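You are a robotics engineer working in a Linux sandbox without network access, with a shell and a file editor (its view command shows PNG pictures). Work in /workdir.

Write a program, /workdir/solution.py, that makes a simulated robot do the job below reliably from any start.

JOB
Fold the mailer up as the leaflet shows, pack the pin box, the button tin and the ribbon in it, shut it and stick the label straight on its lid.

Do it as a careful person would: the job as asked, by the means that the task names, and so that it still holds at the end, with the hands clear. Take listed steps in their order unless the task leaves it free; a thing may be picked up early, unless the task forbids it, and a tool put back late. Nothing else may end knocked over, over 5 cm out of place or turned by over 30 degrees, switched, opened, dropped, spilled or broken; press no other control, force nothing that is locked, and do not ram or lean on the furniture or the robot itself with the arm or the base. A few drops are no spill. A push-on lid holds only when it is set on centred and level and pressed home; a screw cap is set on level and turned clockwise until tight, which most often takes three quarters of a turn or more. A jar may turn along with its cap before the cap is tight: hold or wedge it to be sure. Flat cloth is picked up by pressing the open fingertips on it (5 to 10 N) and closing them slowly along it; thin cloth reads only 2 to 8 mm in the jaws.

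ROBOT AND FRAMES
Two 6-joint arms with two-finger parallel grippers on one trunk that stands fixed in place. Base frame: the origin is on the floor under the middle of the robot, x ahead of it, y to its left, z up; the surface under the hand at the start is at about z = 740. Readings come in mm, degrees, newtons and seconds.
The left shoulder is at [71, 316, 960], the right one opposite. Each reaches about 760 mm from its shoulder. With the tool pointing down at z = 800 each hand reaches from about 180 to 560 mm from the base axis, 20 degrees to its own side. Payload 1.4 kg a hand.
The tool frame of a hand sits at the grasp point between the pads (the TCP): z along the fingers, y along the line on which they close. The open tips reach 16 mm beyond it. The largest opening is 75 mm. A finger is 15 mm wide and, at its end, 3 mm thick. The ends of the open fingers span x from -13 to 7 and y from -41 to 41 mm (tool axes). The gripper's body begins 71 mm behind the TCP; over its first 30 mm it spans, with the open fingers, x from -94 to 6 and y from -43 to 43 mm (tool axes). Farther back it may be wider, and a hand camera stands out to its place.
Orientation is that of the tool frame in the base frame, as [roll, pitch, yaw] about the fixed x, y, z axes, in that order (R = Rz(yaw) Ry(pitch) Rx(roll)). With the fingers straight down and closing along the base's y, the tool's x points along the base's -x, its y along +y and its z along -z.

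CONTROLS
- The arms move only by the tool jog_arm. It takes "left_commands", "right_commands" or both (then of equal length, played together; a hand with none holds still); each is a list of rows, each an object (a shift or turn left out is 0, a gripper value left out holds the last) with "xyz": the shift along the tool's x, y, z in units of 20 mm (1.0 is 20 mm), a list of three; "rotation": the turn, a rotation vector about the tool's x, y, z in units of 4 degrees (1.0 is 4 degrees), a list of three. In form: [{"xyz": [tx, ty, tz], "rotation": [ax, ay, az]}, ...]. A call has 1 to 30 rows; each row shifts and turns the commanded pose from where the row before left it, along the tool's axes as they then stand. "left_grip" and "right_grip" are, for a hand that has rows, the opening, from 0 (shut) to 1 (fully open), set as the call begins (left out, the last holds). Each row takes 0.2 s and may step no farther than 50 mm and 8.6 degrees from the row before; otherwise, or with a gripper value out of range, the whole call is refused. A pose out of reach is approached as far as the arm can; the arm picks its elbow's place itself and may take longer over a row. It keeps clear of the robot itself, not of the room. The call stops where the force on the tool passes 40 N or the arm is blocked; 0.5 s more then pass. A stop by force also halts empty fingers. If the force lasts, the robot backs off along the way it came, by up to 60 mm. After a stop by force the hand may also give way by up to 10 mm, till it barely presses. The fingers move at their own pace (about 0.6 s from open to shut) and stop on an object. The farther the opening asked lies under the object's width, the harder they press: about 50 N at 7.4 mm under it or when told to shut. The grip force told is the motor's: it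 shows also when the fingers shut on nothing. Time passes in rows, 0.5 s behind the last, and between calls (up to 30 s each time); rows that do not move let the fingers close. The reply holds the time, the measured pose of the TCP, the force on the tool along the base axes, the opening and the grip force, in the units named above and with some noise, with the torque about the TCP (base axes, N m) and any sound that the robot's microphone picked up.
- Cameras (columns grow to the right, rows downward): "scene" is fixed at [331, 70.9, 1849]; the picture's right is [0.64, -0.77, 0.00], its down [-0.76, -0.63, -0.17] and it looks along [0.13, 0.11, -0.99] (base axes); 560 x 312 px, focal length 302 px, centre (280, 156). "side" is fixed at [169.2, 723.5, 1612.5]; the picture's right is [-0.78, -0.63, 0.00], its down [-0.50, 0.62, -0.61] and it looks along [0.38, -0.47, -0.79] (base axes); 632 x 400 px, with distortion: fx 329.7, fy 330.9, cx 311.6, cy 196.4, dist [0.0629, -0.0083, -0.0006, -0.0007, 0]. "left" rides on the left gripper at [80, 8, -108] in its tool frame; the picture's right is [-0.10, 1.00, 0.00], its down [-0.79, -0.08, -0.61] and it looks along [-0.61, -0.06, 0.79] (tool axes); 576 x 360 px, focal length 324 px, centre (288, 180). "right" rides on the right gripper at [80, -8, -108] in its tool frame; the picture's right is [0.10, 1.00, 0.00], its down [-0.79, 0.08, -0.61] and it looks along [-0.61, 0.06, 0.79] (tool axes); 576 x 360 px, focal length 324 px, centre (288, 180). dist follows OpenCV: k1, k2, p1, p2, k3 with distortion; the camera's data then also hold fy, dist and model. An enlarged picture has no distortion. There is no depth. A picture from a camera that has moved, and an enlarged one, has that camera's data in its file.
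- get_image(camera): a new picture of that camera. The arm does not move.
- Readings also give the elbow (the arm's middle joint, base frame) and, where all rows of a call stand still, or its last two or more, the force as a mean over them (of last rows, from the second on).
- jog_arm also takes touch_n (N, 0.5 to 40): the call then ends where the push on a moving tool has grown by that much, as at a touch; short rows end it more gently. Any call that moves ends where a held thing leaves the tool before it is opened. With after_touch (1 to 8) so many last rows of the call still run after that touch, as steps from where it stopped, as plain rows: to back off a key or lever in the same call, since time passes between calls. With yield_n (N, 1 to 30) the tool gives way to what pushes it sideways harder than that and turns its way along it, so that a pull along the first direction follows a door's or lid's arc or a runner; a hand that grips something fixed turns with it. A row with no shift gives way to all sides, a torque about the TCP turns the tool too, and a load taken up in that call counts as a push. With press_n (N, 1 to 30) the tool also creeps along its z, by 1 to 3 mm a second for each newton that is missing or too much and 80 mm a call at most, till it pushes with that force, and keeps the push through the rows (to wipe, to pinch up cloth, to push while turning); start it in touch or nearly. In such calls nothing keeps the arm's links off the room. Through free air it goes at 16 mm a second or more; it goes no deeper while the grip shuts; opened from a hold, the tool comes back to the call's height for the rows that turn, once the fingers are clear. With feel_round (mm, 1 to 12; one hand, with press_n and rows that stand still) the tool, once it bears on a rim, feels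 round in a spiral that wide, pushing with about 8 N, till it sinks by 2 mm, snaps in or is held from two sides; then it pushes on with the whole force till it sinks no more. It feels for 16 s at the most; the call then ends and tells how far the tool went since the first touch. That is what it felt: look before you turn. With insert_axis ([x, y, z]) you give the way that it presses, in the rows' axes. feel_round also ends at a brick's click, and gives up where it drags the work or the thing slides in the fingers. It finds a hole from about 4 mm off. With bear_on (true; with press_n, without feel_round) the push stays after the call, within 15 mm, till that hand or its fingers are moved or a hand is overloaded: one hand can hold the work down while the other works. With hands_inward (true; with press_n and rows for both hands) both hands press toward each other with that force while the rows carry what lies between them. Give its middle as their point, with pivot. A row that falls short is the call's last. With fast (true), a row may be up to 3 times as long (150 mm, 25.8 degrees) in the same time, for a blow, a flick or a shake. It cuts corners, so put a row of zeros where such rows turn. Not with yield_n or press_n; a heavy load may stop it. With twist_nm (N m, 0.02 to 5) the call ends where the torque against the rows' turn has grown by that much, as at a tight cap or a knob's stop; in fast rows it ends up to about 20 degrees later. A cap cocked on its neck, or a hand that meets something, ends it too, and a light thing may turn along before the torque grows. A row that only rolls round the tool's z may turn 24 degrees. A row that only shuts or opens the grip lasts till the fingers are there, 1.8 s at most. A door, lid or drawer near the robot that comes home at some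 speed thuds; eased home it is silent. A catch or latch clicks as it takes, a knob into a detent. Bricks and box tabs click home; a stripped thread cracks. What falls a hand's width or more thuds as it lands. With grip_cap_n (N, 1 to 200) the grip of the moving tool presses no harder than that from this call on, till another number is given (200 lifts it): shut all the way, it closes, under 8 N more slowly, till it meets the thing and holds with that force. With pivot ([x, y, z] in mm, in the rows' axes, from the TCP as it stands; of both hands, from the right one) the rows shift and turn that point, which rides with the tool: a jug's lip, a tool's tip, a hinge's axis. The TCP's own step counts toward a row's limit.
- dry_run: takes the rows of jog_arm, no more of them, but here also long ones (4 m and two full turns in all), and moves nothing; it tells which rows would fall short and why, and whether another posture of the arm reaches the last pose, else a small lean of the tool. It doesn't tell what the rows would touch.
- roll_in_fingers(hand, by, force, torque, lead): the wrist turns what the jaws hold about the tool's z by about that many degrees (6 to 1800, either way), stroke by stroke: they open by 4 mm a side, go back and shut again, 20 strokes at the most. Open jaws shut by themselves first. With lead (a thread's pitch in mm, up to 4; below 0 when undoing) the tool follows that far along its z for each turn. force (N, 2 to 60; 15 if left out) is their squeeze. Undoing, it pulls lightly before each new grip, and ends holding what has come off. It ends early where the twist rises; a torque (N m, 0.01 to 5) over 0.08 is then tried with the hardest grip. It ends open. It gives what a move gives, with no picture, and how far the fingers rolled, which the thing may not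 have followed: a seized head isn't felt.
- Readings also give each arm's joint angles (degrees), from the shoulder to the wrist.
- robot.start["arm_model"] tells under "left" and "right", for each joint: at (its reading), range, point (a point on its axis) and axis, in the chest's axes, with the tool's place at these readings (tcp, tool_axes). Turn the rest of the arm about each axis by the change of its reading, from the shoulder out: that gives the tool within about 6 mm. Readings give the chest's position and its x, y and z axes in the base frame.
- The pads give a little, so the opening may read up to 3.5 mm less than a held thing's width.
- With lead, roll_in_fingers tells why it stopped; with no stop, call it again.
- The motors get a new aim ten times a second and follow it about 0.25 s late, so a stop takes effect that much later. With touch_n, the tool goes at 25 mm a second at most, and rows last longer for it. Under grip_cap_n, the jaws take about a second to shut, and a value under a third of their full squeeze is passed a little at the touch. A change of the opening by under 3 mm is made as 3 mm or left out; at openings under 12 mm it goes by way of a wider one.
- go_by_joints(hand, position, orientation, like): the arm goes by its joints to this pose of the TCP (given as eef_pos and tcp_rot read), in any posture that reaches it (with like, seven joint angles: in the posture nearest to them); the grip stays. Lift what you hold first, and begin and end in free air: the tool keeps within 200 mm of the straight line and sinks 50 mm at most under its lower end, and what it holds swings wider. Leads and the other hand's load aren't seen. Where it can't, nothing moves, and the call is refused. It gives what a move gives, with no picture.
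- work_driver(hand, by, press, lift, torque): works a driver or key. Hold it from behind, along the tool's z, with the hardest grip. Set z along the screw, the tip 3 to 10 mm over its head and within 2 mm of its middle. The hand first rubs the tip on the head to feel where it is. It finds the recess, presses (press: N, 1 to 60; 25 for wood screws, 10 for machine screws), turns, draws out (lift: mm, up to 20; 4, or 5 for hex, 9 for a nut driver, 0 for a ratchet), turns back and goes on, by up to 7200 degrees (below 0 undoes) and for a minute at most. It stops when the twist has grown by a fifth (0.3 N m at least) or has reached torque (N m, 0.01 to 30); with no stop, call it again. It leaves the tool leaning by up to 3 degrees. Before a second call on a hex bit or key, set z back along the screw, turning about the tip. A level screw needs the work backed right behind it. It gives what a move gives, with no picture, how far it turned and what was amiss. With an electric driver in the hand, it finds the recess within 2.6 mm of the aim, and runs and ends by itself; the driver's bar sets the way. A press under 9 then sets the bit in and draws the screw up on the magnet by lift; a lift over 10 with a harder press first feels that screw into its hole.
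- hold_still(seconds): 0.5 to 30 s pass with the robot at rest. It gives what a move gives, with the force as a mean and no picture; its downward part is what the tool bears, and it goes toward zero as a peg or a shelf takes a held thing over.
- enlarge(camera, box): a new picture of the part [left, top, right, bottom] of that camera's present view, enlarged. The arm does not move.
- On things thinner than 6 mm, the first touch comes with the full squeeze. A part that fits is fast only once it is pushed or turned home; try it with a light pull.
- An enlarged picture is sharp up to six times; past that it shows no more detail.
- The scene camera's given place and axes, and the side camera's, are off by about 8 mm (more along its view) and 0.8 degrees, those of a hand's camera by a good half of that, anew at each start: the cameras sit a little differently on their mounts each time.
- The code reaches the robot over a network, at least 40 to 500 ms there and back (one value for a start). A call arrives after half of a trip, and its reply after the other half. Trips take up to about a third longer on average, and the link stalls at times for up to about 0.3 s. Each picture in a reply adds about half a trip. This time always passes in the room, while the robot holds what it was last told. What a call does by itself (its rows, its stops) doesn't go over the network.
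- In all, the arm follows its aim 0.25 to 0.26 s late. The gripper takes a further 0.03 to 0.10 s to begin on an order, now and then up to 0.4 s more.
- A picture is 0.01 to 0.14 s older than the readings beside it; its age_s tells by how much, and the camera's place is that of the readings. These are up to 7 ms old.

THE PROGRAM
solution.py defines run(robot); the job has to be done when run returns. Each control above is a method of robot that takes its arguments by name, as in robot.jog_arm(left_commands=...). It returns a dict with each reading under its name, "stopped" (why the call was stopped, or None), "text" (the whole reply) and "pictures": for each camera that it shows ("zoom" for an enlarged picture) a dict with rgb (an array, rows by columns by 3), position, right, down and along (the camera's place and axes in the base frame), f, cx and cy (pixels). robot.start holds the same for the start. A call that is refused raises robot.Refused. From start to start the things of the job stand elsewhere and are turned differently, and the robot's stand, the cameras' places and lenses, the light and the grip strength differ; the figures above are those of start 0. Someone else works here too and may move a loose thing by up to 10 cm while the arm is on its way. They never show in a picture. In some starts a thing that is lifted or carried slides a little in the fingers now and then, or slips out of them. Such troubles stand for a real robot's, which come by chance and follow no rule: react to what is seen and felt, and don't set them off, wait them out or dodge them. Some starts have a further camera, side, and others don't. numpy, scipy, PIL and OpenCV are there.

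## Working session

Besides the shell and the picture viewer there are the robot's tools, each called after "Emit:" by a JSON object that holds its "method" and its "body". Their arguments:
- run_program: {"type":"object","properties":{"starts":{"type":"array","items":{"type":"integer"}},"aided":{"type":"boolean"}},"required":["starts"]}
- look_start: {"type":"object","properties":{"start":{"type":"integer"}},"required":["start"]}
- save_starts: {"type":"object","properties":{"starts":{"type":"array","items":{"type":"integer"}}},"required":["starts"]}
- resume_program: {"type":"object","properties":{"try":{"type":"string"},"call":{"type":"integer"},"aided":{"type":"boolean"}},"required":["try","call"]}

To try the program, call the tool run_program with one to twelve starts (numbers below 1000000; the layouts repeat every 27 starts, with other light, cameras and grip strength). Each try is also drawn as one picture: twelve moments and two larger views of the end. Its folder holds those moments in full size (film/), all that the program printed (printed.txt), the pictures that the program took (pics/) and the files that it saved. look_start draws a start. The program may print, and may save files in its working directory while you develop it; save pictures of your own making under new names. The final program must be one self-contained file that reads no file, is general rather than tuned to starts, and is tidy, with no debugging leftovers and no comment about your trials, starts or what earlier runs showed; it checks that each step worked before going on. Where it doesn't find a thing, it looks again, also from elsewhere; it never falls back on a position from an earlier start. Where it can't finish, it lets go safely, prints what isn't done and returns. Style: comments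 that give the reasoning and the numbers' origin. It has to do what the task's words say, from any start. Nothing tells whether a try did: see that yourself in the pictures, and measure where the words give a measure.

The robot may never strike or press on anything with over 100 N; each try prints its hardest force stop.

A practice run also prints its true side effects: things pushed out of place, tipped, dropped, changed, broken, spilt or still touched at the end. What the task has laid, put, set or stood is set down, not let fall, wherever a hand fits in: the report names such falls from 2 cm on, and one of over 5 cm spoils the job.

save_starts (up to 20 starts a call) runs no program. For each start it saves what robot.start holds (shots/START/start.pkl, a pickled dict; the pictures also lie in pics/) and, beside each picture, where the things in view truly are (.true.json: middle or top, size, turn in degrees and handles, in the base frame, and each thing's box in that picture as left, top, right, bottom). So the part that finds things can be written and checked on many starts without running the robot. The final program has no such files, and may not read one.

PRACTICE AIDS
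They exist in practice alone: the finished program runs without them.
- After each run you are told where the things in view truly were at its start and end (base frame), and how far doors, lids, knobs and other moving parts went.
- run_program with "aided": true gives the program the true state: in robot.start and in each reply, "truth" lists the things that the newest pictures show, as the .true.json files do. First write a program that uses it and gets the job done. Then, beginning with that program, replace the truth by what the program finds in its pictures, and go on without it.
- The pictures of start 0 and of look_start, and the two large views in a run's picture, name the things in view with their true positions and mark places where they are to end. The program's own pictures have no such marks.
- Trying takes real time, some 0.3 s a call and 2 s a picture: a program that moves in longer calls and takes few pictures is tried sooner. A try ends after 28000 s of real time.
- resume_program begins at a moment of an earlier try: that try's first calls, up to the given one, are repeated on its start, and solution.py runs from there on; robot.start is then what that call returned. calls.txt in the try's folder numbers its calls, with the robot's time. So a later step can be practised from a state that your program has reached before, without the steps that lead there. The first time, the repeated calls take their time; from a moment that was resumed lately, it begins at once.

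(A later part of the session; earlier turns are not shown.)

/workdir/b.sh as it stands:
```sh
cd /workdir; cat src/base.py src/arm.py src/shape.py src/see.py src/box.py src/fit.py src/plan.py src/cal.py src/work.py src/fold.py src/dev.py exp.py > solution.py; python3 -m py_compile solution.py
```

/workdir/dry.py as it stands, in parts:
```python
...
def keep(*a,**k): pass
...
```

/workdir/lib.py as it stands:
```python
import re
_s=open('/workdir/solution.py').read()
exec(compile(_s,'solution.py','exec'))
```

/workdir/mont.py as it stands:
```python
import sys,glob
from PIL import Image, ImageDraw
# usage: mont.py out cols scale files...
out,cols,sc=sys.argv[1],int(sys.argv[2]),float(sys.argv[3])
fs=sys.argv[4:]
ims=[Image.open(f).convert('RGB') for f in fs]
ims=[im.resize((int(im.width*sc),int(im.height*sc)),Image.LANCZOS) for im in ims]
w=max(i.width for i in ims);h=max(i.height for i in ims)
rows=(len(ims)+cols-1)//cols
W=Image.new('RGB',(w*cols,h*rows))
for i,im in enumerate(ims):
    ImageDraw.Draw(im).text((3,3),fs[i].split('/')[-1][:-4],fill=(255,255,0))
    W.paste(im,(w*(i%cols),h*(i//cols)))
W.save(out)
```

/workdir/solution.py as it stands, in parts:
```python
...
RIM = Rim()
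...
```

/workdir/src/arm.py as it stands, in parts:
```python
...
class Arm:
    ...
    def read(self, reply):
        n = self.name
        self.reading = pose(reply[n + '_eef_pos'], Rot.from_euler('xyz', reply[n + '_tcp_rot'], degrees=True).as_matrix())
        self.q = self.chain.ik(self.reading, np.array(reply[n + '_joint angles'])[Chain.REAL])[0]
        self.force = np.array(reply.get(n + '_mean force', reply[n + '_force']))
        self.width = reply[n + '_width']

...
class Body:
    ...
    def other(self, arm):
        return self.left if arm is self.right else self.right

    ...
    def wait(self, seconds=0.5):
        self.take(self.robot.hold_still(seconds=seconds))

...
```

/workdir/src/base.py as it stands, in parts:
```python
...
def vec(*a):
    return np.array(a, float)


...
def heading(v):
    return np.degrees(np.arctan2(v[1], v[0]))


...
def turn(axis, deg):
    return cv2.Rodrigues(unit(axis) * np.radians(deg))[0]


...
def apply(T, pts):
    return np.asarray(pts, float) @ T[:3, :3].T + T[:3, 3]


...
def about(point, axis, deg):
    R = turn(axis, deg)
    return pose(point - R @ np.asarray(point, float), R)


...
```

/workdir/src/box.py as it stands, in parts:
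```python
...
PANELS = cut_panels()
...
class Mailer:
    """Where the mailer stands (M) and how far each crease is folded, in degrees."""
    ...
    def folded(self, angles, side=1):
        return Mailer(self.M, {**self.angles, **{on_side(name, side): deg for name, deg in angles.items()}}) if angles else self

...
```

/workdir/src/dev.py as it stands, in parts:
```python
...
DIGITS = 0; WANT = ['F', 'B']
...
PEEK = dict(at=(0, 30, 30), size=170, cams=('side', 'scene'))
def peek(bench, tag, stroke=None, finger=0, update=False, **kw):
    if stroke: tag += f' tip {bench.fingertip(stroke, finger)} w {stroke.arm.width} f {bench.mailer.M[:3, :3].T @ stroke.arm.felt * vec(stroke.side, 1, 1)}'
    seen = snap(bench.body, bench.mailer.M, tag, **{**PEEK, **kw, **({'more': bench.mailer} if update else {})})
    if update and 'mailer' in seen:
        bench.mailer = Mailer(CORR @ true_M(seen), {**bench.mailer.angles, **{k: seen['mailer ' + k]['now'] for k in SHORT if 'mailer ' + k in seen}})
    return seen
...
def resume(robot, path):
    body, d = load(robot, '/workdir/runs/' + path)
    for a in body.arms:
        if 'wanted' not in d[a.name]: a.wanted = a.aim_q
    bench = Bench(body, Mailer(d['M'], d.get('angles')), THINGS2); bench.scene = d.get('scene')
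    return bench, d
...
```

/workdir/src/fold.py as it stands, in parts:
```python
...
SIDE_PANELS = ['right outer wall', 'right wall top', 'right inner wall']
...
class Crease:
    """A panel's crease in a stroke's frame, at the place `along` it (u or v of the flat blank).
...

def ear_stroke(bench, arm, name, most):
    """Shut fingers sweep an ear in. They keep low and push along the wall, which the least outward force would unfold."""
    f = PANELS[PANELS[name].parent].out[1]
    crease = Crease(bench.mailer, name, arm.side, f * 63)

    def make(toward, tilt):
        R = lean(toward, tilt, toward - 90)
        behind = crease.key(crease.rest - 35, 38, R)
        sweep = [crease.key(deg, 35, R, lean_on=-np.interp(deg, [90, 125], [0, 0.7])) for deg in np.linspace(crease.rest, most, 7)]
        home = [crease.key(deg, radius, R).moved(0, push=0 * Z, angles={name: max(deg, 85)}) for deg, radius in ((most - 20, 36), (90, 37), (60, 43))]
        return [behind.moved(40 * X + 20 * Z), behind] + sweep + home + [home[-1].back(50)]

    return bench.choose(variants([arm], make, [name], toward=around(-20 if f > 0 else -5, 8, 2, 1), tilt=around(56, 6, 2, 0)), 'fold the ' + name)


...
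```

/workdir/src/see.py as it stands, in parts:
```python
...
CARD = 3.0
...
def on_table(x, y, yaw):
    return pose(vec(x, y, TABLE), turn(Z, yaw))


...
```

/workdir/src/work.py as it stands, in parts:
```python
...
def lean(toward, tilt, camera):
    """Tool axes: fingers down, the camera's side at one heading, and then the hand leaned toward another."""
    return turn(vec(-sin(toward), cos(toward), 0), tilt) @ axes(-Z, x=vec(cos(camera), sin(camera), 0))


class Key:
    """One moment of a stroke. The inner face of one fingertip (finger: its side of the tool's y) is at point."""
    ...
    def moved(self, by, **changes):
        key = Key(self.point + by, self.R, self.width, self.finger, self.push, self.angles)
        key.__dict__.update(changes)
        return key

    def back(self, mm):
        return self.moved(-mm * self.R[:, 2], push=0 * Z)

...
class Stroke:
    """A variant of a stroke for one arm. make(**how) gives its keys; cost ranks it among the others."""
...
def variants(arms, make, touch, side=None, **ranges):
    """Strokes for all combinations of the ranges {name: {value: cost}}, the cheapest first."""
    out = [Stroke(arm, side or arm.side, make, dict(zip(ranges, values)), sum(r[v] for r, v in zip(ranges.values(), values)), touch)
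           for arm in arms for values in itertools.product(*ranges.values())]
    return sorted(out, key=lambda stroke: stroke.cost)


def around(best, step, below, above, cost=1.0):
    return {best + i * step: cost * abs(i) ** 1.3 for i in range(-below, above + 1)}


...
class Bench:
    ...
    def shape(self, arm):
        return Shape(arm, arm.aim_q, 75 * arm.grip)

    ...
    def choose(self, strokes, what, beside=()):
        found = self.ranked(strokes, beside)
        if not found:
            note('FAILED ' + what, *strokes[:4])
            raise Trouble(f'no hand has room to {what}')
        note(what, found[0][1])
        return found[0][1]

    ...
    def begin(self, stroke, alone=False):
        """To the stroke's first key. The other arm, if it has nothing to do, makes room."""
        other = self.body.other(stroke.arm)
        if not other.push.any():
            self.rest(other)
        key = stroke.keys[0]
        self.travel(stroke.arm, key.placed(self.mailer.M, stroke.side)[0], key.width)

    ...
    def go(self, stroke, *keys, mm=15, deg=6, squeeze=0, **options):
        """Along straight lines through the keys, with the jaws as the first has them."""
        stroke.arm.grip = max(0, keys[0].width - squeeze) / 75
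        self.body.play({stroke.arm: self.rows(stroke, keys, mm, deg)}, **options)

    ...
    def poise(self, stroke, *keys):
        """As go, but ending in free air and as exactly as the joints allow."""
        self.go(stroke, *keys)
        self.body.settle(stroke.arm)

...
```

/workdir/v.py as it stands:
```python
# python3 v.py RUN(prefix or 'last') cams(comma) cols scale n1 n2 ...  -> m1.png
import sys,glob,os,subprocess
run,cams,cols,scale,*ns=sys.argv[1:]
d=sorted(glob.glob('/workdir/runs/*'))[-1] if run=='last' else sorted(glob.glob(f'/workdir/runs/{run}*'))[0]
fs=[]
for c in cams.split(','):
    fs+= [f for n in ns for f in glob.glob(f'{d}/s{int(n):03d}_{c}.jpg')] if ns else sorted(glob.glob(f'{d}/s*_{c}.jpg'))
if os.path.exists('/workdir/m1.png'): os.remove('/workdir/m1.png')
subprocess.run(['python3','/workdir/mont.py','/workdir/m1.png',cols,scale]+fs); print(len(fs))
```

View /workdir/m1.png

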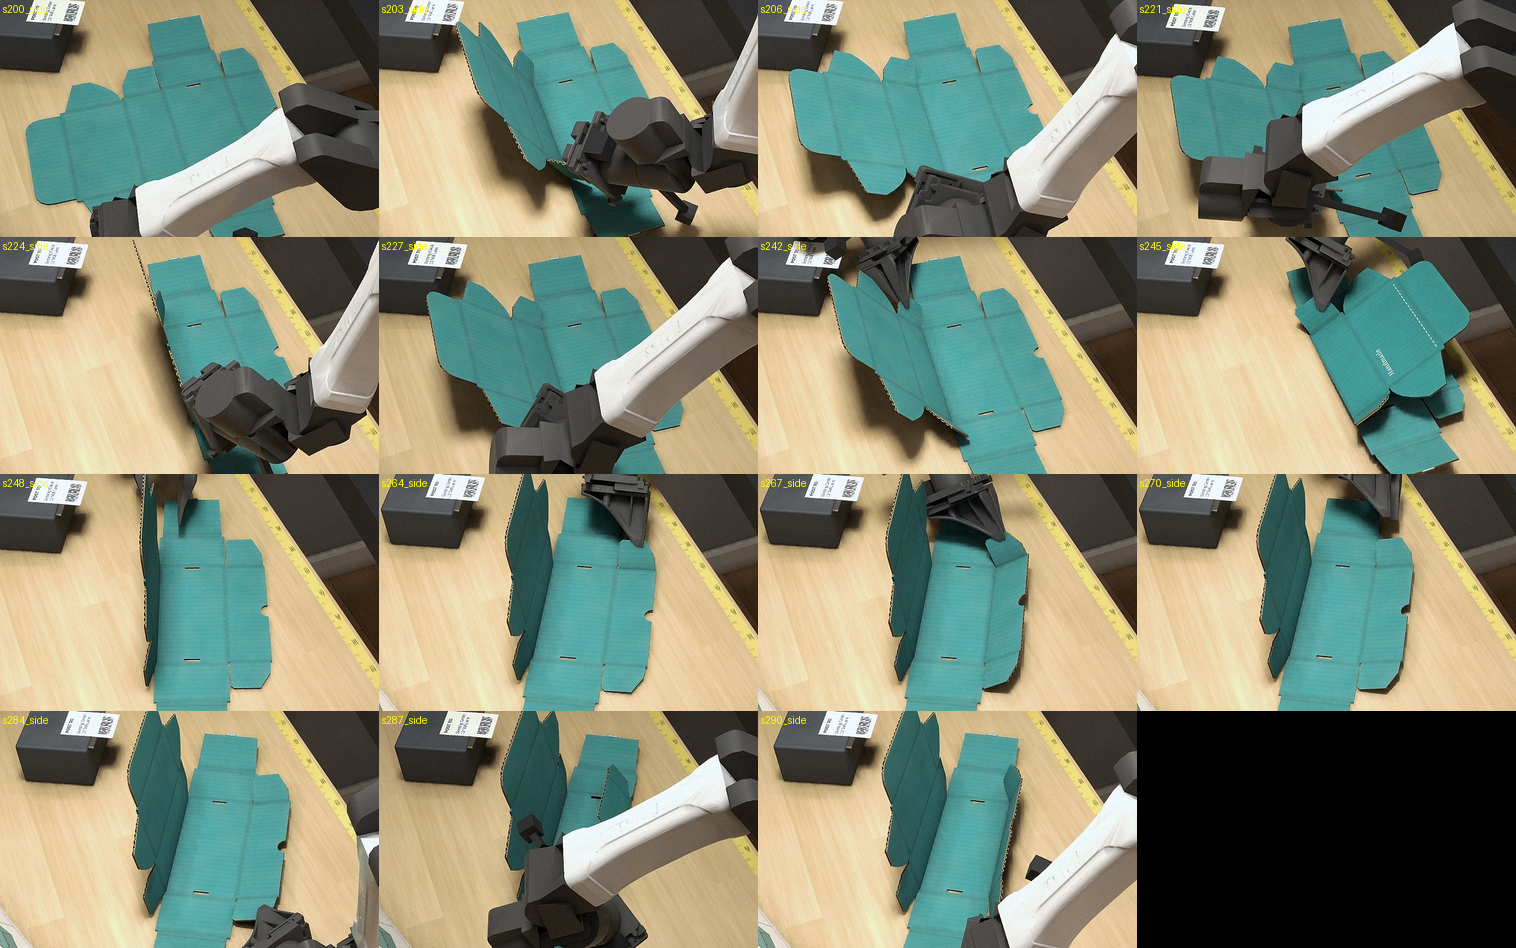

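```bash
cd /workdir
sed -n '/^def roll_side/,/^import pickle/p' runs/052_start2/solution.py; sed -n '/^def run/,$p' runs/052_start2/solution.py; sed -n '/^def run/,$p' runs/053_start2/solution.py; cat runs/053_start2/printed.txt | tail -12; cat ex.py; grep -v '^ *(' runs/048_start2/printed.txt | cut -c1-200
```

```text
def roll_side(bench, arm):
    """One fingertip backs the outer wall, the other takes the inner wall over and down, and the jaws shut on both."""
    names = SIDE_PANELS

    def straddle(outer, over, height, pitch, v, radius=40):
        angles = dict(zip(names, (outer, over / 2, over / 2)))
        frames = Mailer(np.eye(4), angles).frames
        a, b = (apply(frames[name], vec(PANELS[name].at + r, 0, 0)) for name, r in ((names[0], height), (names[2], radius)))
        R = turn(Y, heading((a[0] - b[0], b[2] - a[2]))) @ lean(-90, pitch, -90)
        return Key((a + b) / 2 + v * Y, R, np.linalg.norm(a - b), angles=angles)

    def make(pitch, v):
        keys = [straddle(*step, pitch, v) for step in ((85, 50, 48), (90, 90, 48), (90, 115, 46), (90, 135, 37), (90, 155, 26), (90, 180, 21))]
        wide = keys[-1].moved(0, width=40)
        return [keys[0].moved(by * X, angles={}) for by in (110, 70)] + keys + [wide, wide.back(70)]

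    stroke = bench.choose(variants([arm], make, names + ['right back ear', 'right front ear'], pitch=around(20, 6, 2, 3), v=around(0, 10, 2, 0)), 'roll the ' + names[2])
    keys = stroke.keys
    bench.begin(stroke)
    bench.go(stroke, keys[2].moved(0, push=vec(-2, 0, -2)))
    for key in keys[3:-2]:
        bench.go(stroke, key.moved(0, push=vec(-1, 0, -2)))
    return stroke, key

import pickle, os, sys
def run(robot):
    bench, d = resume(robot, '048_start2/f.pkl'); L, R = arms = bench.body.arms
    PEEK.update(at=(90, 0, 50), size=70, cams=('side', 'scene'))
    k = straddle(80, 10, 40, 48, 40)
    keys = [k.moved(by * X, angles={}) for by in (110, 60)] + [k, straddle(85, 25, 65, 48, 40, push=(0, 0, -2)), straddle(85, 35, 85, 46, 40, push=(0, 0, -2)), straddle(86, 45, 100, 33, 40, push=(-1, 0, -3)),
        straddle(88, 55, 110, 22, 42, push=(-1, 0, -4))]
    stroke = Stroke(R, 1, lambda: keys, {}, 0, SIDE_PANELS + ['right back ear', 'right front ear'])
    bench.examine(stroke, -100); note('roll', stroke)
    bench.begin(stroke)
    for key in keys[2:]:
        bench.go(stroke, key, mm=8, grip_cap_n=200); peek(bench, f'{key.point} {key.width:.0f}', stroke)
    for p, w, f in ((44, 13, 6), (44, 13, 14), (50, 13, 6), (50, 13, 16), (50, 13, 25), (50, 9, 25)):
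        key = Key((90, 20, 8), lean(-90, p, -90), w, push=(-1, 0, -f))
        bench.go(stroke, key, key, mm=6); peek(bench, f'{p} {w} {f}', stroke)
    bench.go(stroke, key.moved(0, push=-3 * Z))
    bench.go(stroke, *[key.moved(10 * Z, width=40, push=0 * Z)] * 3); peek(bench, f'open', stroke)
def run(robot):
    bench, d = resume(robot, '008_start2/cal.pkl'); L, R = arms = bench.body.arms
    PEEK.update(cams=('side', 'scene'))
    slide(bench, on_table(335, -30, -90)); peek(bench, 'slid', update=True)
    for a in arms: crack(bench, a, 'right back ear', 134.6, 75); peek(bench, 'c', update=True)
    crack(bench, R, 'right inner wall', 220.2, -28); peek(bench, 'c', update=True)
    crack(bench, L, 'right inner wall', 220.2, -28); peek(bench, 'c', update=True)
    slide(bench, on_table(400, -10, -90)); peek(bench, 'slid', update=True)
    crack(bench, R, 'right front ear', 134.6, -75); peek(bench, 'c', update=True)
    keep(bench, 'a')
    for wall in ('front wall', 'back wall'):
        for i in range(4):
            if bench.mailer.angles[wall] > 87: break
            turn_wall(bench, wall); bench.rest(*arms); peek(bench, wall, update=True)
        keep(bench, wall[0] + 'w')
  File "<frozen runpy>", line 203, in _run_module_as_main
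  File "<frozen runpy>", line 88, in _run_code
  File "solution.py", line 1380, in run
    turn_wall(bench, wall); bench.rest(*arms); peek(bench, wall, update=True)
    ~~~~~~~~~^^^^^^^^^^^^^
  File "solution.py", line 1203, in turn_wall
    stroke = bench.choose(sorted(filter(None, strokes), key=lambda stroke: stroke.cost), 'fold the ' + name)
  File "solution.py", line 942, in choose
    raise Trouble(f'no hand has room to {what}')
<run_path>.Trouble: no hand has room to fold the front wall
from lib import *
class NoRobot:
    start=pickle.load(open('/workdir/shots/2/start.pkl','rb'))
def mk(x=360,y=0,yaw=-90,**ang):
    inv_={v:k for k,v in SHORT.items()}
    return Bench(Body(NoRobot),Mailer(on_table(x,y,yaw),{inv_[k]:v for k,v in ang.items()}),np.empty((0,3)))
def explore(bench,arm,make,touch=(),beside=(),n=250,side=None,top=3,**ranges):
    rng=np.random.default_rng(1); lo,hi=np.array(list(ranges.values()),float).T; res=[]
    def ev(x,least):
        s=Stroke(arm,side or arm.side,make,dict(zip(ranges,x)),0,touch); v=bench.examine(s,least)
        if v>=least and beside:
            s.why['arm']=min(a.from_arm(b)-8 for a in s.shapes for b in beside); v=min(v,s.why['arm'])
        return (v if v>=least else v-100),x,s
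    res=sorted([ev(rng.uniform(lo,hi),-25) for _ in range(n)],key=lambda r:-r[0])[:top]; out=[]
    for r in res:
        for k in range(n//3):
            c=ev(np.clip(r[1]+rng.normal(size=len(lo))*(hi-lo)*.07,lo,hi),r[0])
            if c[0]>r[0]: r=c
        print(round(r[0]),{k:round(v) for k,v in r[2].how.items()},{k:round(v) for k,v in r[2].why.items() if v<r[0]+6}); out.append(r)
    return max(out,key=lambda r:r[0])[2]
class Stop(Exception): pass
def perkey(b,s):
    row=[]
    for k in s.keys:
        t=Stroke(s.arm,s.side,lambda:[k],{},0,s.touch); v=b.examine(t,-200); w=min(t.why,key=t.why.get); row.append(f'{v:4.0f}{w[:3]}')
    print(s.arm.name,{k:round(float(v)) for k,v in s.how.items()},' '.join(row))
def spy(b,fn,*a,want={},count=2):
    def cp(strokes,*r,**k):
        for s in strokes:
            if want and all(s.how[k]==v for k,v in want.items()): perkey(b,s)
        for sc,s in b.ranked(strokes,count=count): print(round(sc,1),end=' '); perkey(b,s)
        raise Stop
    b.choose=b.choose_pair=cp
    try: fn(b,*a)
    except Stop: pass
  * lift the right inner wall right {'camera': -90, 'deg': 48, 'tilt': 6} {'card': -5, 'reach': 9, 'table': 13}
[228] tipped tip [156.5 -28.5   5.1] w 58.7 f [ -0.3   0.1 -19.7]: F=80 B=74 rfe=9 rbe=2 RT=1 RI=52 | M -0.3 -0.1 0.1 
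[231] cracked: F=80 B=74 rfe=9 rbe=2 RT=1 RI=24 | M 0.4 -0.3 -0.1 
  * hold left {'v': 0, 'u': 60, 'toward': -10, 'tilt': 34, 'roll': 0} {}
  * fold the right front ear right {'toward': -13, 'tilt': 50} {'card': 8}
[251] [ 67.9 -23.8  20.2] tip [ 58.  -29.2  24.5] w 0.0 f [ 2.1 -1.3  0.9]: F=72 B=74 rfe=152 lfe=1 rbe=2 lbe=-6 LO=1 RT=1 | M 0.0 -0.1 0.0 
[254] [-3.5 -0.9 -0.2] tip [ 58.7 -30.3  24.1] w 0.0 f [ 1.8 -1.2  0.8]: F=72 B=74 rfe=152 lfe=1 rbe=2 lbe=-6 LO=1 RT=1 | M 0.1 -0.1 0.0 
[257] right front ear: F=72 B=74 rfe=90 lfe=1 lbe=-6 LO=1 RT=1 RI=24 | M 0.1 -0.1 0.0 
  * fold the right back ear right {'toward': -36, 'tilt': 50} {'card': 7}
[267] [65.9 28.  21.9] tip [55.6 23.8 27.7] w 0.0 f [0.1 0.4 0.2]: F=72 B=73 rfe=90 lfe=1 rbe=144 lbe=-6 LO=1 | M 0.2 0.1 -0.2 
[270] [-3.5  0.9 -0.3] tip [55.7 23.7 27.3] w 0.0 f [0.3 0.3 0.5]: F=72 B=73 rfe=90 lfe=1 rbe=144 lbe=-6 LO=1 | M 0.2 0.1 -0.2 
[273] right back ear: F=72 rfe=90 lfe=1 rbe=85 lbe=-6 LO=1 RT=1 RI=24 | M 0.2 0.2 -0.1 
SAVED e call 275
  * raise the right outer wall right {'toward': -15, 'tilt': 55, 'roll': -90} {'card': 4}
[284] [155.   0.  40.] tip [160.9   1.1  31.2] w 0.0 f [-1.6 -0.9  0.1]: F=72 rfe=90 lfe=1 rbe=85 lbe=-6 RO=26 LO=1 RT=4 RI=27 | M 0.1 -0.1 -0.0 
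[287] [89.1  0.  49.5] tip [93.7  0.6 45.8] w 0.0 f [-4.4 -0.5 -1. ]: F=72 rfe=106 lfe=1 rbe=107 lbe=-6 RO=95 LO=1 RI=25 | M -0.4 0.2 0.2 
[290] [89.1  0.  49.5] tip [93.2 -2.9 42.2] w 0.0 f [-5.4 -0.6 -0.8]: F=72 rfe=111 lfe=1 rbe=112 lbe=-6 RO=96 LO=0 RI=25 | M -0.4 0.2 0.2 
[294] raised: F=70 B=70 lfe=1 lbe=-6 RO=54 LO=0 RI=25 | M -0.2 0.1 0.1 
SAVED f call 296
  * roll the right inner wall right {'pitch': 20, 'v': 0} {}
[300] [84.   0.  73.6] 57 tip [85.7 -7.3 63.5] w 57.1 f [-1.9  0.1 -1.9]: F=70 rfe=105 lfe=1 rbe=105 lbe=-6 RO=95 LO=0 RT=7 RI=36 | M -0.1 0.1 0.1 
[303] [71.6  0.  59.2] 50 tip [67.8 -3.3 58.4] w 50.2 f [-0.8  0.1 -1.5]: F=69 rfe=113 lfe=1 rbe=113 lbe=-6 RO=97 LO=0 RT=24 RI=62 | M -0.1 0.1 0.1 
[306] [72.7  0.  49.1] 44 tip [67.5 -2.3 48.9] w 44.2 f [-0.9  0.2 -1.2]: F=69 rfe=114 lfe=1 rbe=113 lbe=-6 RO=97 LO=0 RT=25 RI=86 | M -0.1 0.1 0.1 
[309] [76.1  0.  38.2] 37 tip [70.2 -1.8 44.8] w 38.0 f [-1.7  1.5 -5.4]: F=69 rfe=114 lfe=1 rbe=113 lbe=-6 RO=98 LO=0 RT=22 RI=101 | M -0.1 0.0 0.1 
[312] [81.5  0.  27.9] 27 tip [80.2 -0.3 32.1] w 26.7 f [-2.2  0.6 -3.9]: F=68 rfe=95 lfe=1 rbe=95 lbe=-6 RO=92 LO=0 RT=22 RI=129 | M -0.1 0.1 0.1 
[315] [89.8  0.  22.5] 10 tip [89.3 -1.6 20.8] w 10.9 f [-1.7  0.1 -1.4]: F=68 rfe=90 lfe=1 rbe=90 lbe=-6 RO=90 LO=0 RT=56 RI=122 | M -0.0 0.1 0.1 
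[318] shut tip [90.5 -1.7 20.5] w 8.2 f [-1.9  0.  -1.4]: F=68 rfe=90 lfe=1 rbe=90 lbe=-6 RO=90 LO=0 RT=58 RI=122 | M -0.0 0.1 0.1 
[322] open tip [89.4  0.7 20.9] w 40.3 f [ 0.4 -0.2  1. ]: F=68 rfe=89 lfe=1 rbe=89 lbe=-6 RO=89 LO=0 RT=47 RI=111 | M -0.1 0.3 0.0 
[325] rolled: F=68 B=68 rfe=86 lfe=1 lbe=-6 RO=56 LO=0 RT=32 RI=71 | M -0.1 0.1 -0.1 
SAVED g call 327
```

```bash
cd /workdir && cut -c1-200 runs/052_start2/printed.txt; sed -n '/^def straddle/,/^def run/p' runs/052_start2/solution.py
```

```text
  * roll right {} {'reach': 8}
[300] [91.2 15.  74.3] 57 tip [91.7 16.5 71.9] w 57.1 f [ 0.8 -1.   0.1]: rfe=90 lfe=1 rbe=90 lbe=-6 RO=90 LO=0 RT=4 RI=29 | M -0.2 0.2 0.1 
[303] [77.7 15.  61.5] 49 tip [75.9 17.8 63.8] w 49.2 f [ 1.1 -1.2 -0.8]: rfe=106 lfe=1 rbe=106 lbe=-6 RO=96 LO=0 RT=15 RI=65 | M -0.2 0.1 0.1 
[306] [78.5 15.  49.9] 41 tip [75.4 14.2 47.2] w 41.2 f [ 1.1 -1.2  0.3]: F=70 rfe=90 lfe=1 rbe=90 lbe=-6 RO=90 LO=0 RT=13 RI=110 | M -0.1 0.1 0.1 
[309] [81.9 15.  35.9] 31 tip [80.  13.9 32.4] w 30.4 f [ 0.1 -1.3 -0.2]: F=70 rfe=90 lfe=1 rbe=90 lbe=-6 RO=90 LO=0 RT=11 RI=135 | M -0.1 0.1 0.1 
[312] [85.8 15.  25.1] 20 tip [86.6 16.  27.6] w 20.1 f [-2.4  1.6 -7.1]: F=70 rfe=90 lfe=1 rbe=90 lbe=-6 RO=90 LO=0 RT=37 RI=126 | M -0.1 0.1 0.1 
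   (314) stopped in row 5 (right hand): the held thing left the tool; the commanded pose is now the measured one
[318] 44 13 6 tip [88.7 18.2 13.5] w 12.2 f [-1.4  2.8 -9. ]: F=70 rfe=91 lfe=1 rbe=90 lbe=-6 RO=90 LO=0 RT=68 RI=109 | M 0.3 0.3 -0.0 
[321] 44 13 14 tip [88.1 18.7 13.8] w 12.2 f [ -1.6   3.4 -17.8]: F=70 rfe=91 lfe=1 rbe=91 lbe=-6 RO=91 LO=0 RT=68 RI=109 | M 0.3 0.3 -0.0 
[324] 50 13 6 tip [88.9 24.9 22.2] w 12.2 f [-1.7  2.7 -9.6]: F=70 rfe=90 lfe=1 rbe=90 lbe=-6 RO=90 LO=0 RT=69 RI=108 | M 0.3 0.3 -0.0 
[327] 50 13 16 tip [90.1 24.2 18.8] w 12.2 f [ -1.7   2.  -18.9]: F=70 rfe=91 lfe=1 rbe=91 lbe=-6 RO=91 LO=0 RT=69 RI=108 | M 0.3 0.3 -0.0 
[330] 50 13 25 tip [91.4 23.9 18.3] w 12.2 f [ -1.5   1.7 -27.9]: F=69 rfe=91 lfe=1 rbe=91 lbe=-6 RO=91 LO=0 RT=69 RI=108 | M 0.4 0.3 -0.0 
[333] 50 9 25 tip [91.7 24.  18.2] w 10.9 f [ -1.5   1.4 -27.4]: F=69 rfe=92 lfe=1 rbe=92 lbe=-6 RO=91 LO=0 RT=69 RI=109 | M 0.4 0.3 -0.0 
[337] open tip [86.4 21.3 23.4] w 39.9 f [-0.2  2.  -3.1]: F=69 rfe=89 lfe=1 rbe=89 lbe=-6 RO=88 LO=0 RT=57 RI=98 | M 0.3 0.3 -0.0 
def straddle(outer, top, inner, height, radius, pitch=42, v=15, push=(0,0,0)):
    names = SIDE_PANELS
    angles = dict(zip(names, (outer, top, inner)))
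    frames = Mailer(np.eye(4), angles).frames
    a, b = (apply(frames[name], vec(PANELS[name].at + r, 0, 0)) for name, r in ((names[0], height), (names[2], radius)))
    R = turn(Y, heading((a[0] - b[0], b[2] - a[2]))) @ lean(-90, pitch, -90)
    return Key((a + b) / 2 + v * Y, R, np.linalg.norm(a - b), angles=angles, push=push)
def run(robot):
```

```bash
cd /workdir && python3 - <<'E'
s=open('src/fold.py').read()
i=s.index('def ear_stroke')
s=s[:i]+'''def by_front_wall(bench, arm, during=({},)):
    """The jaws take the front wall from above, stand it upright and press the mailer down by it."""
    wall, rest = PANELS['front wall'], bench.mailer.angles['front wall']

    def make(u, tilt):
        def at(deg, width, force=0, angles=None):
            point = apply(about(wall.hinge, wall.axis, deg), (u, -88, CARD / 2))
            return Key(point, turn(wall.axis, deg - 90) @ lean(0, tilt, 0), width, push=-force * Z, angles={'front wall': deg, **(angles or {})})
        return [at(rest, 36).back(55), at(rest, 36), at(rest, CARD)] + [at(91, CARD, 9, angles) for angles in during]

    return variants([arm], make, ['front wall'], u=around(60, 15, 2, 0), tilt=around(34, 8, 3, 0))


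def take_hold(bench, stroke):
    above, around_it, shut, upright = stroke.keys[:4]
    bench.begin(stroke)
    bench.poise(stroke, around_it)
    bench.go(stroke, *[shut] * 3, squeeze=CARD)
    bench.go(stroke, upright, squeeze=CARD)


def release(bench, stroke):
    above, around_it, shut = stroke.keys[:3]
    bench.go(stroke, shut, squeeze=CARD)
    bench.go(stroke, around_it, around_it, above)


def carry(bench, stroke, goal):
    """Slide the mailer over the table by the wall that is held."""
    upright, start = stroke.keys[3], bench.mailer.M
    bench.go(stroke, upright.moved(0, push=-1.5 * Z), squeeze=CARD)
    bench.mailer = Mailer(goal, bench.mailer.angles)
    bench.go(stroke, upright.moved(0, push=-1.5 * Z), squeeze=CARD)
    bench.go(stroke, upright, squeeze=CARD)


def ear_stroke(bench, arm, name, most):
    """Shut fingers sweep an ear in. They keep low and push along the wall, which the least outward force would unfold."""
    f = PANELS[PANELS[name].parent].out[1]
    crease = Crease(bench.mailer, name, arm.side, f * 58)

    def make(toward, tilt):
        R = lean(toward, tilt, toward - 90)
        behind = crease.key(crease.rest - 30, 38, R)
        behind.point[2] = max(behind.point[2], 9)
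        sweep = [crease.key(deg, 37, R, lean_on=-np.interp(deg, [90, 125], [0, 0.5])) for deg in np.linspace(crease.rest, most, 7)]
        home = [crease.key(deg, radius, R).moved(0, push=0 * Z, angles={name: max(deg, 85)}) for deg, radius in ((most - 20, 37), (90, 38), (60, 43))]
        return [behind.moved(40 * X + 20 * Z), behind] + sweep + home + [home[-1].back(50)]

    return bench.choose(variants([arm], make, [name], toward=around(-20 if f > 0 else -5, 8, 2, 1), tilt=around(56, 6, 2, 0)), 'fold the ' + name, [bench.shape(bench.body.other(arm))])


def fold_ear(bench, arm, name, most=140):
    stroke = ear_stroke(bench, arm, name, most)
    keys = stroke.keys
    bench.begin(stroke)
    bench.poise(stroke, keys[1])
    bench.go(stroke, *keys[2:9], mm=10)
    bench.body.wait(6); peek(bench, f'{keys[8].point} {keys[8].push}', stroke)
    bench.go(stroke, *keys[9:], mm=10)
    bench.mailer = bench.mailer.folded({name: 86}, arm.side)


def raise_side(bench, arm, holder=None):
    """Shut fingers lift the inner wall's edge, slide on to the outer wall and push that upright."""
    names = SIDE_PANELS
    crease = Crease(bench.mailer, names[0], arm.side, 0)

    def make(toward, tilt, roll):
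        R = lean(toward, tilt, toward + roll)
        keys = [Key((u, 0, z), R, 0) for u, z in ((255, 45), (235, 5), (198, 5), (188, 30), (155, 40))]
        keys += [crease.key(deg, 48, R) for deg in (65, 80, 92)]
        return keys + [Key((u, 0, z), R, 0, angles={names[0]: 50}) for u, z in ((150, 45), (190, 90))]

    stroke = bench.choose(variants([arm], make, names, toward=around(0, 15, 2, 2), tilt=around(55, 6, 2, 0), roll=around(-90, 30, 0, 2)), 'raise the ' + names[0], [bench.shape(bench.body.other(arm))])
    keys = stroke.keys
    bench.begin(stroke)
    bench.poise(stroke, keys[1])
    bench.go(stroke, *keys[2:5], mm=10); peek(bench, f'{keys[4].point}', stroke)
    bench.go(stroke, *keys[5:8], mm=10)
    bench.body.wait(4); peek(bench, f'{keys[7].point}', stroke)
    bench.go(stroke, *keys[8:])
    bench.mailer = bench.mailer.folded({names[0]: 50}, arm.side)


def straddle(outer, top, inner, height, radius, pitch, v, push=(0, 0, 0)):
    """One fingertip on the outer wall at this height, the other on the inner wall at this radius."""
    angles = dict(zip(SIDE_PANELS, (outer, top, inner)))
    frames = Mailer(np.eye(4), angles).frames
    a, b = (apply(frames[name], vec(PANELS[name].at + r, 0, 0)) for name, r in ((SIDE_PANELS[0], height), (SIDE_PANELS[2], radius)))
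    R = turn(Y, heading((a[0] - b[0], b[2] - a[2]))) @ lean(-90, pitch, -90)
    return Key((a + b) / 2 + v * Y, R, np.linalg.norm(a - b), angles=angles, push=push)


def roll_side(bench, arm):
    """One fingertip backs the outer wall, the other takes the inner wall over and down, and the jaws shut on both."""
    def make(pitch, v):
        keys = [straddle(*step[:5], pitch, v, -step[5] * Z) for step in (
            (80, 10, 40, 48, 40, 0), (83, 30, 60, 48, 40, 2), (85, 45, 75, 46, 40, 2), (86, 55, 90, 33, 40, 3), (88, 65, 100, 22, 42, 3))]
        return [keys[0].moved(by * X, angles={}) for by in (110, 60)] + keys

    stroke = bench.choose(variants([arm], make, SIDE_PANELS + ['right back ear', 'right front ear'], pitch=around(42, 6, 4, 0), v=around(15, 8, 3, 0)), 'roll the side', [bench.shape(bench.body.other(arm))])
    keys = stroke.keys
    bench.begin(stroke)
    for key in keys[2:]:
        bench.go(stroke, key, mm=8, grip_cap_n=200); peek(bench, f'{key.point} {key.width:.0f}', stroke)
    return stroke, key
'''
open('src/fold.py','w').write(s)
E
cat > exp.py <<'E'
def run(robot):
    bench, d = resume(robot, '056_start2/f.pkl'); L, R = arms = bench.body.arms
    PEEK.update(cams=('side', 'scene'), size=130)
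    bench.body.wait(30); peek(bench, 'waited')
    holder = bench.choose(by_front_wall(bench, L), 'hold'); take_hold(bench, holder); peek(bench, 'held', holder)
    carry(bench, holder, on_table(385, 0, -90)); bench.mailer = bench.mailer.folded({'front wall': 90}); peek(bench, 'carried', holder, update=True)
    for ear in ('right front ear', 'right back ear'): fold_ear(bench, R, ear); peek(bench, 'off')
    raise_side(bench, R); peek(bench, 'off'); keep(bench, 'r', how=holder.how)
    PEEK.update(at=(90, 0, 40), size=80)
    stroke, key = roll_side(bench, R)
    key = Key((90, stroke.how['v'], 20), lean(-90, stroke.how['pitch'], -90), 12, push=(-1, 0, -3))
    bench.go(stroke, key, key, mm=6); peek(bench, f'12', stroke)
    bench.go(stroke, key, key, key, squeeze=12); peek(bench, f'shut', stroke)
    keep(bench, 's', how=holder.how, roll=stroke.how)
    bench.go(stroke, *[key.moved(0, width=40, push=0 * Z)] * 3); peek(bench, f'open', stroke)
E
sh b.sh; python3 dry.py
```

```text
  * hold left {'u': 60, 'tilt': 34} {'card': 9}
  * fold the right front ear right {'toward': -21, 'tilt': 50} {'card': 5}
  * fold the right back ear right {'toward': -36, 'tilt': 50} {'card': 1}
  * raise the right outer wall right {'toward': -15, 'tilt': 55, 'roll': -90} {'card': 4}
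  * roll the side right {'pitch': 36, 'v': 15} {}
dry ok 1.3 s
```

Emit:
{"method": "resume_program", "body": {"try": "056_start2", "call": 296, "aided": true}}

```text
start 2: the program ran to its end; ended at 728 s after 92 calls; force stops 0; side effects: mailer front is still touched; mailer right inner is still touched; picture: runs/057_start2/film.png
truly, at the start (base frame, mm): mailer middle [342.0, -5.0, 741.0], turned -86.0 degrees; pin box middle [394.0, 351.0, 756.0], turned 142.0 degrees; mailer inside top [346.0, -5.0, 743.0], turned -86.0 degrees; button tin middle [448.0, 407.0, 756.0], turned 124.0 degrees; ribbon middle [339.0, 294.0, 756.0], turned 156.0 degrees; label middle [576.0, -270.0, 815.0], turned -113.0 degrees; mailer front wall middle [263.0, -11.0, 741.0], turned to 0.0 degrees (shut 90.0, open 0.0); mailer right front ear middle [273.0, -122.0, 741.0], turned to -0.0 degrees (shut 90.0, open 0.0); mailer right outer wall middle [351.0, -129.0, 741.0], turned to -0.0 degrees (shut 90.0, open 0.0); mailer left front ear middle [256.0, 100.0, 741.0], turned to -0.0 degrees (shut 90.0, open 0.0); mailer back wall middle [422.0, 1.0, 741.0], turned to -0.0 degrees (shut 90.0, open 0.0); mailer right wall top middle [354.0, -162.0, 741.0], turned to -0.0 degrees (shut 90.0, open 0.0); mailer left outer wall middle [333.0, 119.0, 741.0], turned to -0.0 degrees (shut 90.0, open 0.0); mailer right back ear middle [428.0, -110.0, 741.0], turned to 0.0 degrees (shut 90.0, open 0.0); mailer right inner wall middle [356.0, -195.0, 741.0], turned to -0.0 degrees (shut 90.0, open 0.0); mailer left wall top middle [330.0, 153.0, 741.0], turned to -0.0 degrees (shut 90.0, open 0.0)
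truly, at the end (base frame, mm): mailer middle [392.0, 6.0, 741.0], turned -89.0 degrees; pin box middle [394.0, 351.0, 756.0], turned 142.0 degrees; mailer inside top [396.0, 6.0, 743.0], turned -89.0 degrees; button tin middle [448.0, 407.0, 756.0], turned 124.0 degrees; ribbon middle [339.0, 294.0, 756.0], turned 156.0 degrees; label middle [576.0, -270.0, 815.0], turned -113.0 degrees; mailer right outer wall middle [393.0, -88.0, 772.0], turned to 89.4 degrees (shut 90.0, open 0.0); mailer right inner wall middle [393.0, -73.0, 780.0], turned to 112.5 degrees (shut 90.0, open 0.0); mailer right back ear middle [428.0, -84.0, 775.0], turned to 89.2 degrees (shut 90.0, open 0.0); mailer right wall top middle [393.0, -86.0, 805.0], turned to 46.8 degrees (shut 90.0, open 0.0); mailer right front ear middle [365.0, -85.0, 771.0], turned to 89.4 degrees (shut 90.0, open 0.0); mailer left front ear middle [336.0, 116.0, 770.0], turned to -11.7 degrees (shut 90.0, open 0.0); mailer front wall middle [342.0, 5.0, 772.0], turned to 88.8 degrees (shut 90.0, open 0.0); mailer left outer wall middle [390.0, 130.0, 742.0], turned to 0.2 degrees (shut 90.0, open 0.0); mailer right lid wing middle [468.0, -97.0, 847.0], turned to 0.6 degrees (shut 90.0, open 0.0); mailer back wall middle [448.0, 6.0, 771.0], turned to 76.8 degrees (shut 90.0, open 0.0)
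truly, parts that move: mailer front wall turns from 90 (shut) to 0 (open) degrees: 0 at the start, 0 to 123.8 on the way, 88.8 at the end; mailer right front ear turns from 90 (shut) to 0 (open) degrees: -0 at the start, -0 to 150.6 on the way, 89.4 at the end; mailer right outer wall turns from 90 (shut) to 0 (open) degrees: -0 at the start, -0.2 to 90.4 on the way, 89.4 at the end; mailer left front ear turns from 90 (shut) to 0 (open) degrees: -0 at the start, -32.4 to 11.9 on the way, -11.7 at the end; mailer back wall turns from 90 (shut) to 0 (open) degrees: -0 at the start, -0.1 to 149.7 on the way, 76.8 at the end; mailer right wall top turns from 90 (shut) to 0 (open) degrees: -0 at the start, -0.7 to 58.2 on the way, 46.8 at the end; mailer left outer wall turns from 90 (shut) to 0 (open) degrees: -0 at the start, -0 to 3 on the way, 0.2 at the end; mailer right back ear turns from 90 (shut) to 0 (open) degrees: 0 at the start, -50.9 to 146.7 on the way, 89.2 at the end
 carried tip [ 59.2 -41.6  41.4] w 2.6 f [ 0.3 -0.9 -7.7]: F=88 B=78 LID=-1 rfe=24 lfe=-12 lbe=-14 LI=18 | M 0.0 8.7 0.1 
  * fold the right front ear right {'toward': -21, 'tilt': 50} {'card': 10}
[326] [ 66.6 -19.5  11.3] [-2.9 -1.3 -0. ] tip [ 60.5 -24.   15.6] w 0.0 f [-1.5 -0.5 -0.9]: F=89 B=78 rfe=151 lfe=-12 rbe=-14 lbe=-14 | M -0.1 0.0 0.0 
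[329] off: F=89 rfe=89 lfe=-12 rbe=-14 lbe=-14 RI=21 | M -0.1 0.0 0.0 
  * fold the right back ear right {'toward': -36, 'tilt': 50} {'card': 2}
[340] [64.5 24.3 15.9] [-2.9  1.2 -0.3] tip [58.  25.5 22.6] w 0.0 f [-1.3  1.2 -0. ]: F=89 B=76 rfe=89 lfe=-12 rbe=147 rw=1 | M -0.9 -0.8 0.1 
[343] off: F=89 rfe=89 lfe=-12 rbe=87 RI=21 rw=1 | M -0.9 -1.0 -0.0 
  * raise the right outer wall right {'toward': -15, 'tilt': 55, 'roll': -90} {'card': 4}
[349] [155.   0.  40.] tip [162.4   4.   35.9] w 0.0 f [-3.5  0.3 -0.8]: F=89 rfe=89 lfe=-12 rbe=87 RO=26 RT=6 RI=32 rw=1 | M -1.1 -0.6 0.2 
[353] [96.2  0.  49.6] tip [94.7  2.3 60.8] w 0.0 f [-4.2  0.1 -3.1]: F=89 rfe=91 lfe=-12 rbe=90 RO=90 RT=1 RI=25 rw=1 | M -2.8 -0.3 0.9 
[356] off: F=89 B=76 lfe=-12 lbe=-14 RO=50 RT=1 RI=25 rw=1 | M -2.7 -0.2 0.9 
SAVED r call 358
  * roll the side right {'pitch': 42, 'v': 15} {'reach': 11}
[362] [91.2 15.  74.3] 57 tip [93.3 17.1 75.4] w 57.1 f [-0.7 -0.1 -0. ]: F=89 rfe=89 lfe=-12 rbe=89 RO=88 RT=3 RI=28 rw=1 | M -2.8 -0.4 0.9 
[365] [79.6 15.  61.9] 49 tip [81.3 19.9 67.5] w 49.2 f [-2.9  2.6 -5.7]: F=89 B=76 rfe=90 lfe=-12 rbe=90 RO=90 RT=15 RI=65 rw=1 | M -2.8 -0.2 0.9 
[368] [78.  15.  49.6] 42 tip [77.  16.1 50.6] w 42.2 f [ 0.4 -0.3 -1.3]: F=89 B=76 rfe=89 lfe=-12 rbe=88 RO=86 RT=12 RI=112 rw=1 | M -2.8 -0.2 0.9 
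[371] [81.4 15.  35.4] 31 tip [77.8 15.3 34.8] w 31.4 f [ 1.1 -0.6 -0.7]: F=89 B=76 rfe=90 lfe=-12 rbe=90 RO=90 RT=11 RI=134 rw=1 | M -2.8 -0.2 0.9 
[374] [85.5 15.  24.6] 20 tip [83.9 16.3 31.3] w 20.8 f [-1.8  4.1 -9.1]: F=89 B=77 rfe=90 lfe=-12 rbe=90 RO=90 RT=35 RI=126 rw=1 | M -2.8 -0.2 0.9 
   (376) stopped in row 3 (right hand): the held thing left the tool; the commanded pose is now the measured one
[380] 12 tip [86.  16.3 23.1] w 10.9 f [-1.1  1.4 -5.2]: F=89 B=77 rfe=90 lfe=-12 rbe=90 RO=90 RT=56 RI=120 rw=1 | M -2.8 -0.0 0.7 
[383] shut tip [87.3 16.2 22.7] w 8.2 f [-1.2  1.2 -5.1]: F=89 B=77 rfe=90 lfe=-12 rbe=90 RO=90 RT=58 RI=121 rw=1 | M -2.8 -0.0 0.7 
SAVED s call 385
[387] open tip [86.4 15.7 22.2] w 40.3 f [-0.1  1.4 -2.1]: F=89 B=77 rfe=89 lfe=-12 rbe=89 RO=89 RT=47 RI=112 rw=1 | M -2.8 -0.0 0.7
```

```bash
cd /workdir && head -4 runs/057_start2/printed.txt | cut -c1-200; python3 v.py last side 3 0.85 362 365 368 371 374 383
```

```text
[298] waited: rfe=24 lfe=-12 rbe=-14 RI=21 rw=1 | M 0.1 -0.2 -0.5 
  * hold left {'u': 60, 'tilt': 34} {'card': 9}
[310] held tip [ 61.3 -50.3  40.3] w 2.6 f [ 0.1 -0.3 -8.1]: F=90 B=80 rfe=24 lfe=-12 lbe=-14 LO=1 LI=18 | M 0.2 -1.0 -0.1 
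[315] carried tip [ 59.2 -41.6  41.4] w 2.6 f [ 0.3 -0.9 -7.7]: F=88 B=78 LID=-1 rfe=24 lfe=-12 lbe=-14 LI=18 | M 0.0 8.7 0.1 
6
```

View /workdir/m1.png

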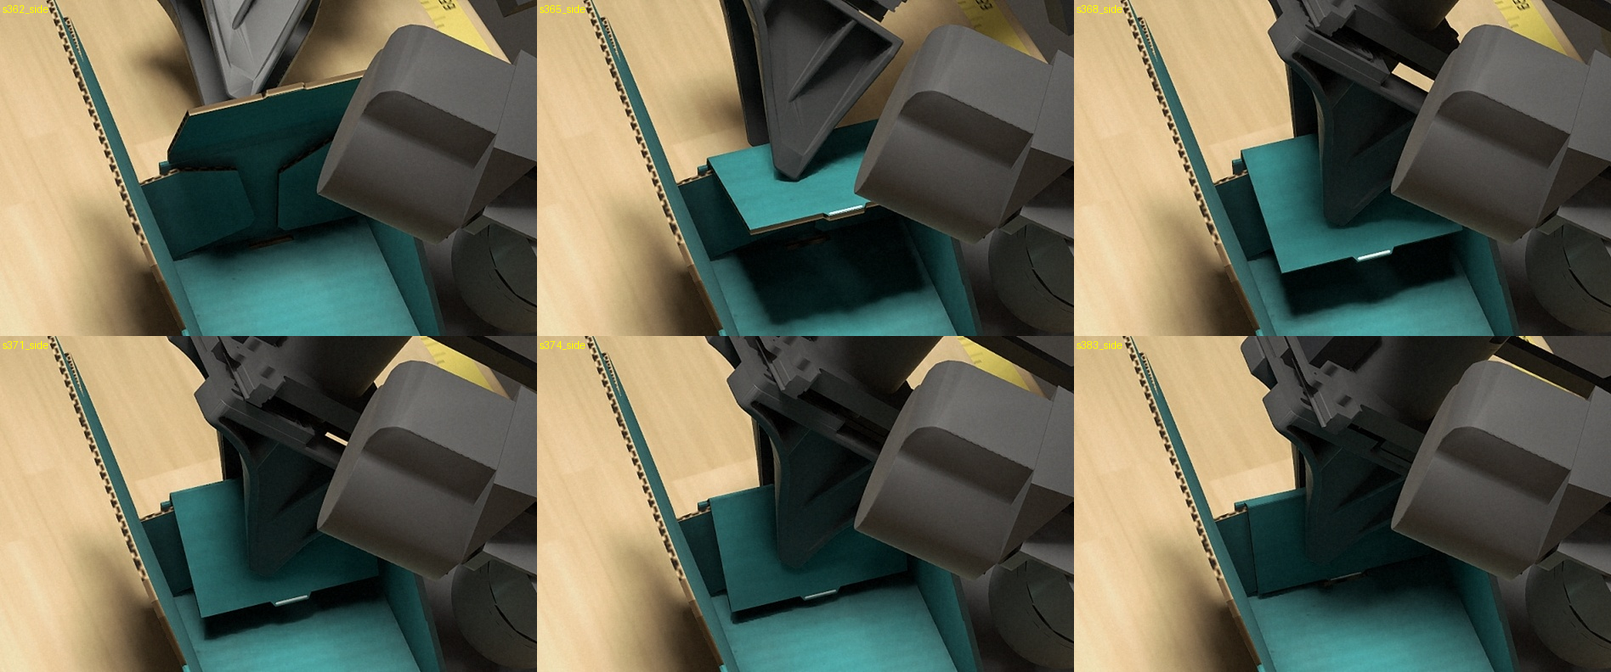

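```bash
cd /workdir && grep -h 'RT=[1-9][0-9]' runs/0[2-4][0-7]*/printed.txt runs/049*/printed.txt runs/05[01]*/printed.txt | sed 's/lfe=[-0-9]* //; s/lbe=[-0-9]* //; s/|.*//' | cut -c1-170
```

```text
[194] [71.6  0.  59.2] 50 tip [60.3  2.6 55.9] w 50.8 f [ 3.8 -1.8  0.6]: B=38 rbe=130 RO=117 RT=12 RI=40 
[197] [72.7  0.  49.1] 44 tip [49.7  2.7 48.3] w 44.9 f [ 4.2 -0.3  3. ]: B=36 rbe=148 RO=127 RT=15 RI=46 
[200] [76.1  0.  38.2] 37 tip [49.7  4.7 38.8] w 38.0 f [ 3.9 -0.2  1.6]: B=32 rbe=146 RO=128 RT=30 RI=58 
[203] [81.5  0.  27.9] 27 tip [52.9  5.3 39.7] w 27.4 f [ 2.7  0.1 -3.2]: B=28 rbe=144 RO=130 RT=29 RI=68 
[309] shut tip [91.1 -0.6 26.7] w 8.2 f [-2.6  0.8 -4.6]: F=69 rfe=90 rbe=90 RO=90 LO=0 RT=60 RI=119 
[312] down 8 tip [91.4  0.6 27.2] w 8.2 f [ -2.6   0.6 -10.7]: F=69 rfe=90 rbe=90 RO=90 LO=0 RT=60 RI=119 
[315] down 16 tip [90.4  1.1 27.7] w 8.2 f [ -2.5   0.6 -19. ]: F=69 rfe=90 rbe=90 RO=90 LO=0 RT=60 RI=119 
[318] down 24 tip [91.8 -1.1 24.6] w 8.2 f [ -2.1  -0.1 -25.4]: F=69 rfe=90 rbe=90 RO=90 LO=0 RT=61 RI=119 
[321] waited tip [91.8 -1.1 24.6] w 8.2 f [ -2.1  -0.1 -25.4]: F=69 rfe=90 rbe=90 RO=90 LO=0 RT=61 RI=119 
[325] open tip [91.5  2.5 26.1] w 40.3 f [-0.2 -0.1 -0.8]: F=69 rfe=89 rbe=89 RO=89 LO=0 RT=50 RI=107 
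[328] rolled: F=69 B=69 rfe=85 RO=56 LO=0 RT=35 RI=69 
[309] shut tip [90.3 -1.6 20.4] w 8.6 f [-1.8  0.  -4.3]: F=69 B=69 rfe=90 rbe=90 RO=90 RT=60 RI=120 
[314] pushed tip [ 57.1 -54.4  42.8] w 0.0 f [-3.   5.7 -3.8]: F=69 B=69 rfe=90 rbe=90 RO=90 RT=61 RI=119 
[317] off tip [ 68.  -90.3  62.7] w 0.0 f [ 1.7 -0.6  2.5]: F=69 B=69 rfe=90 rbe=90 RO=90 RT=61 RI=119 
```

```bash
cd /workdir && cat > exp.py <<'E'
def run(robot):
    global DIGITS; DIGITS = 1
    bench, d = resume(robot, '057_start2/s.pkl'); L, R = arms = bench.body.arms
    PEEK.update(cams=('side', 'scene'), at=(90, 0, 25), size=55)
    stroke = Stroke(R, 1, None, {}, 0, [])
    key = Key((90, 15, 10), lean(-90, 44, -90), 13, push=(-1, 0, -5))
    bench.go(stroke, key, key, mm=6); peek(bench, f'13', stroke)
    for cap, f in ((5, 5), (5, 14), (5, 24), (9, 24), (9, 30)):
        k = key.moved(0, push=vec(0, 0, -f))
        bench.go(stroke, *[k] * 4, squeeze=13, grip_cap_n=cap); peek(bench, f'{cap} {f}', stroke)
    bench.go(stroke, key, squeeze=13)
    bench.go(stroke, *[key.moved(15 * Z, width=50, push=0 * Z)] * 3, grip_cap_n=200); peek(bench, f'open', stroke)
    keep(bench, 't', how=d['how'])
E
sh b.sh; python3 dry.py
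```

```text
dry ok 0.1 s
```

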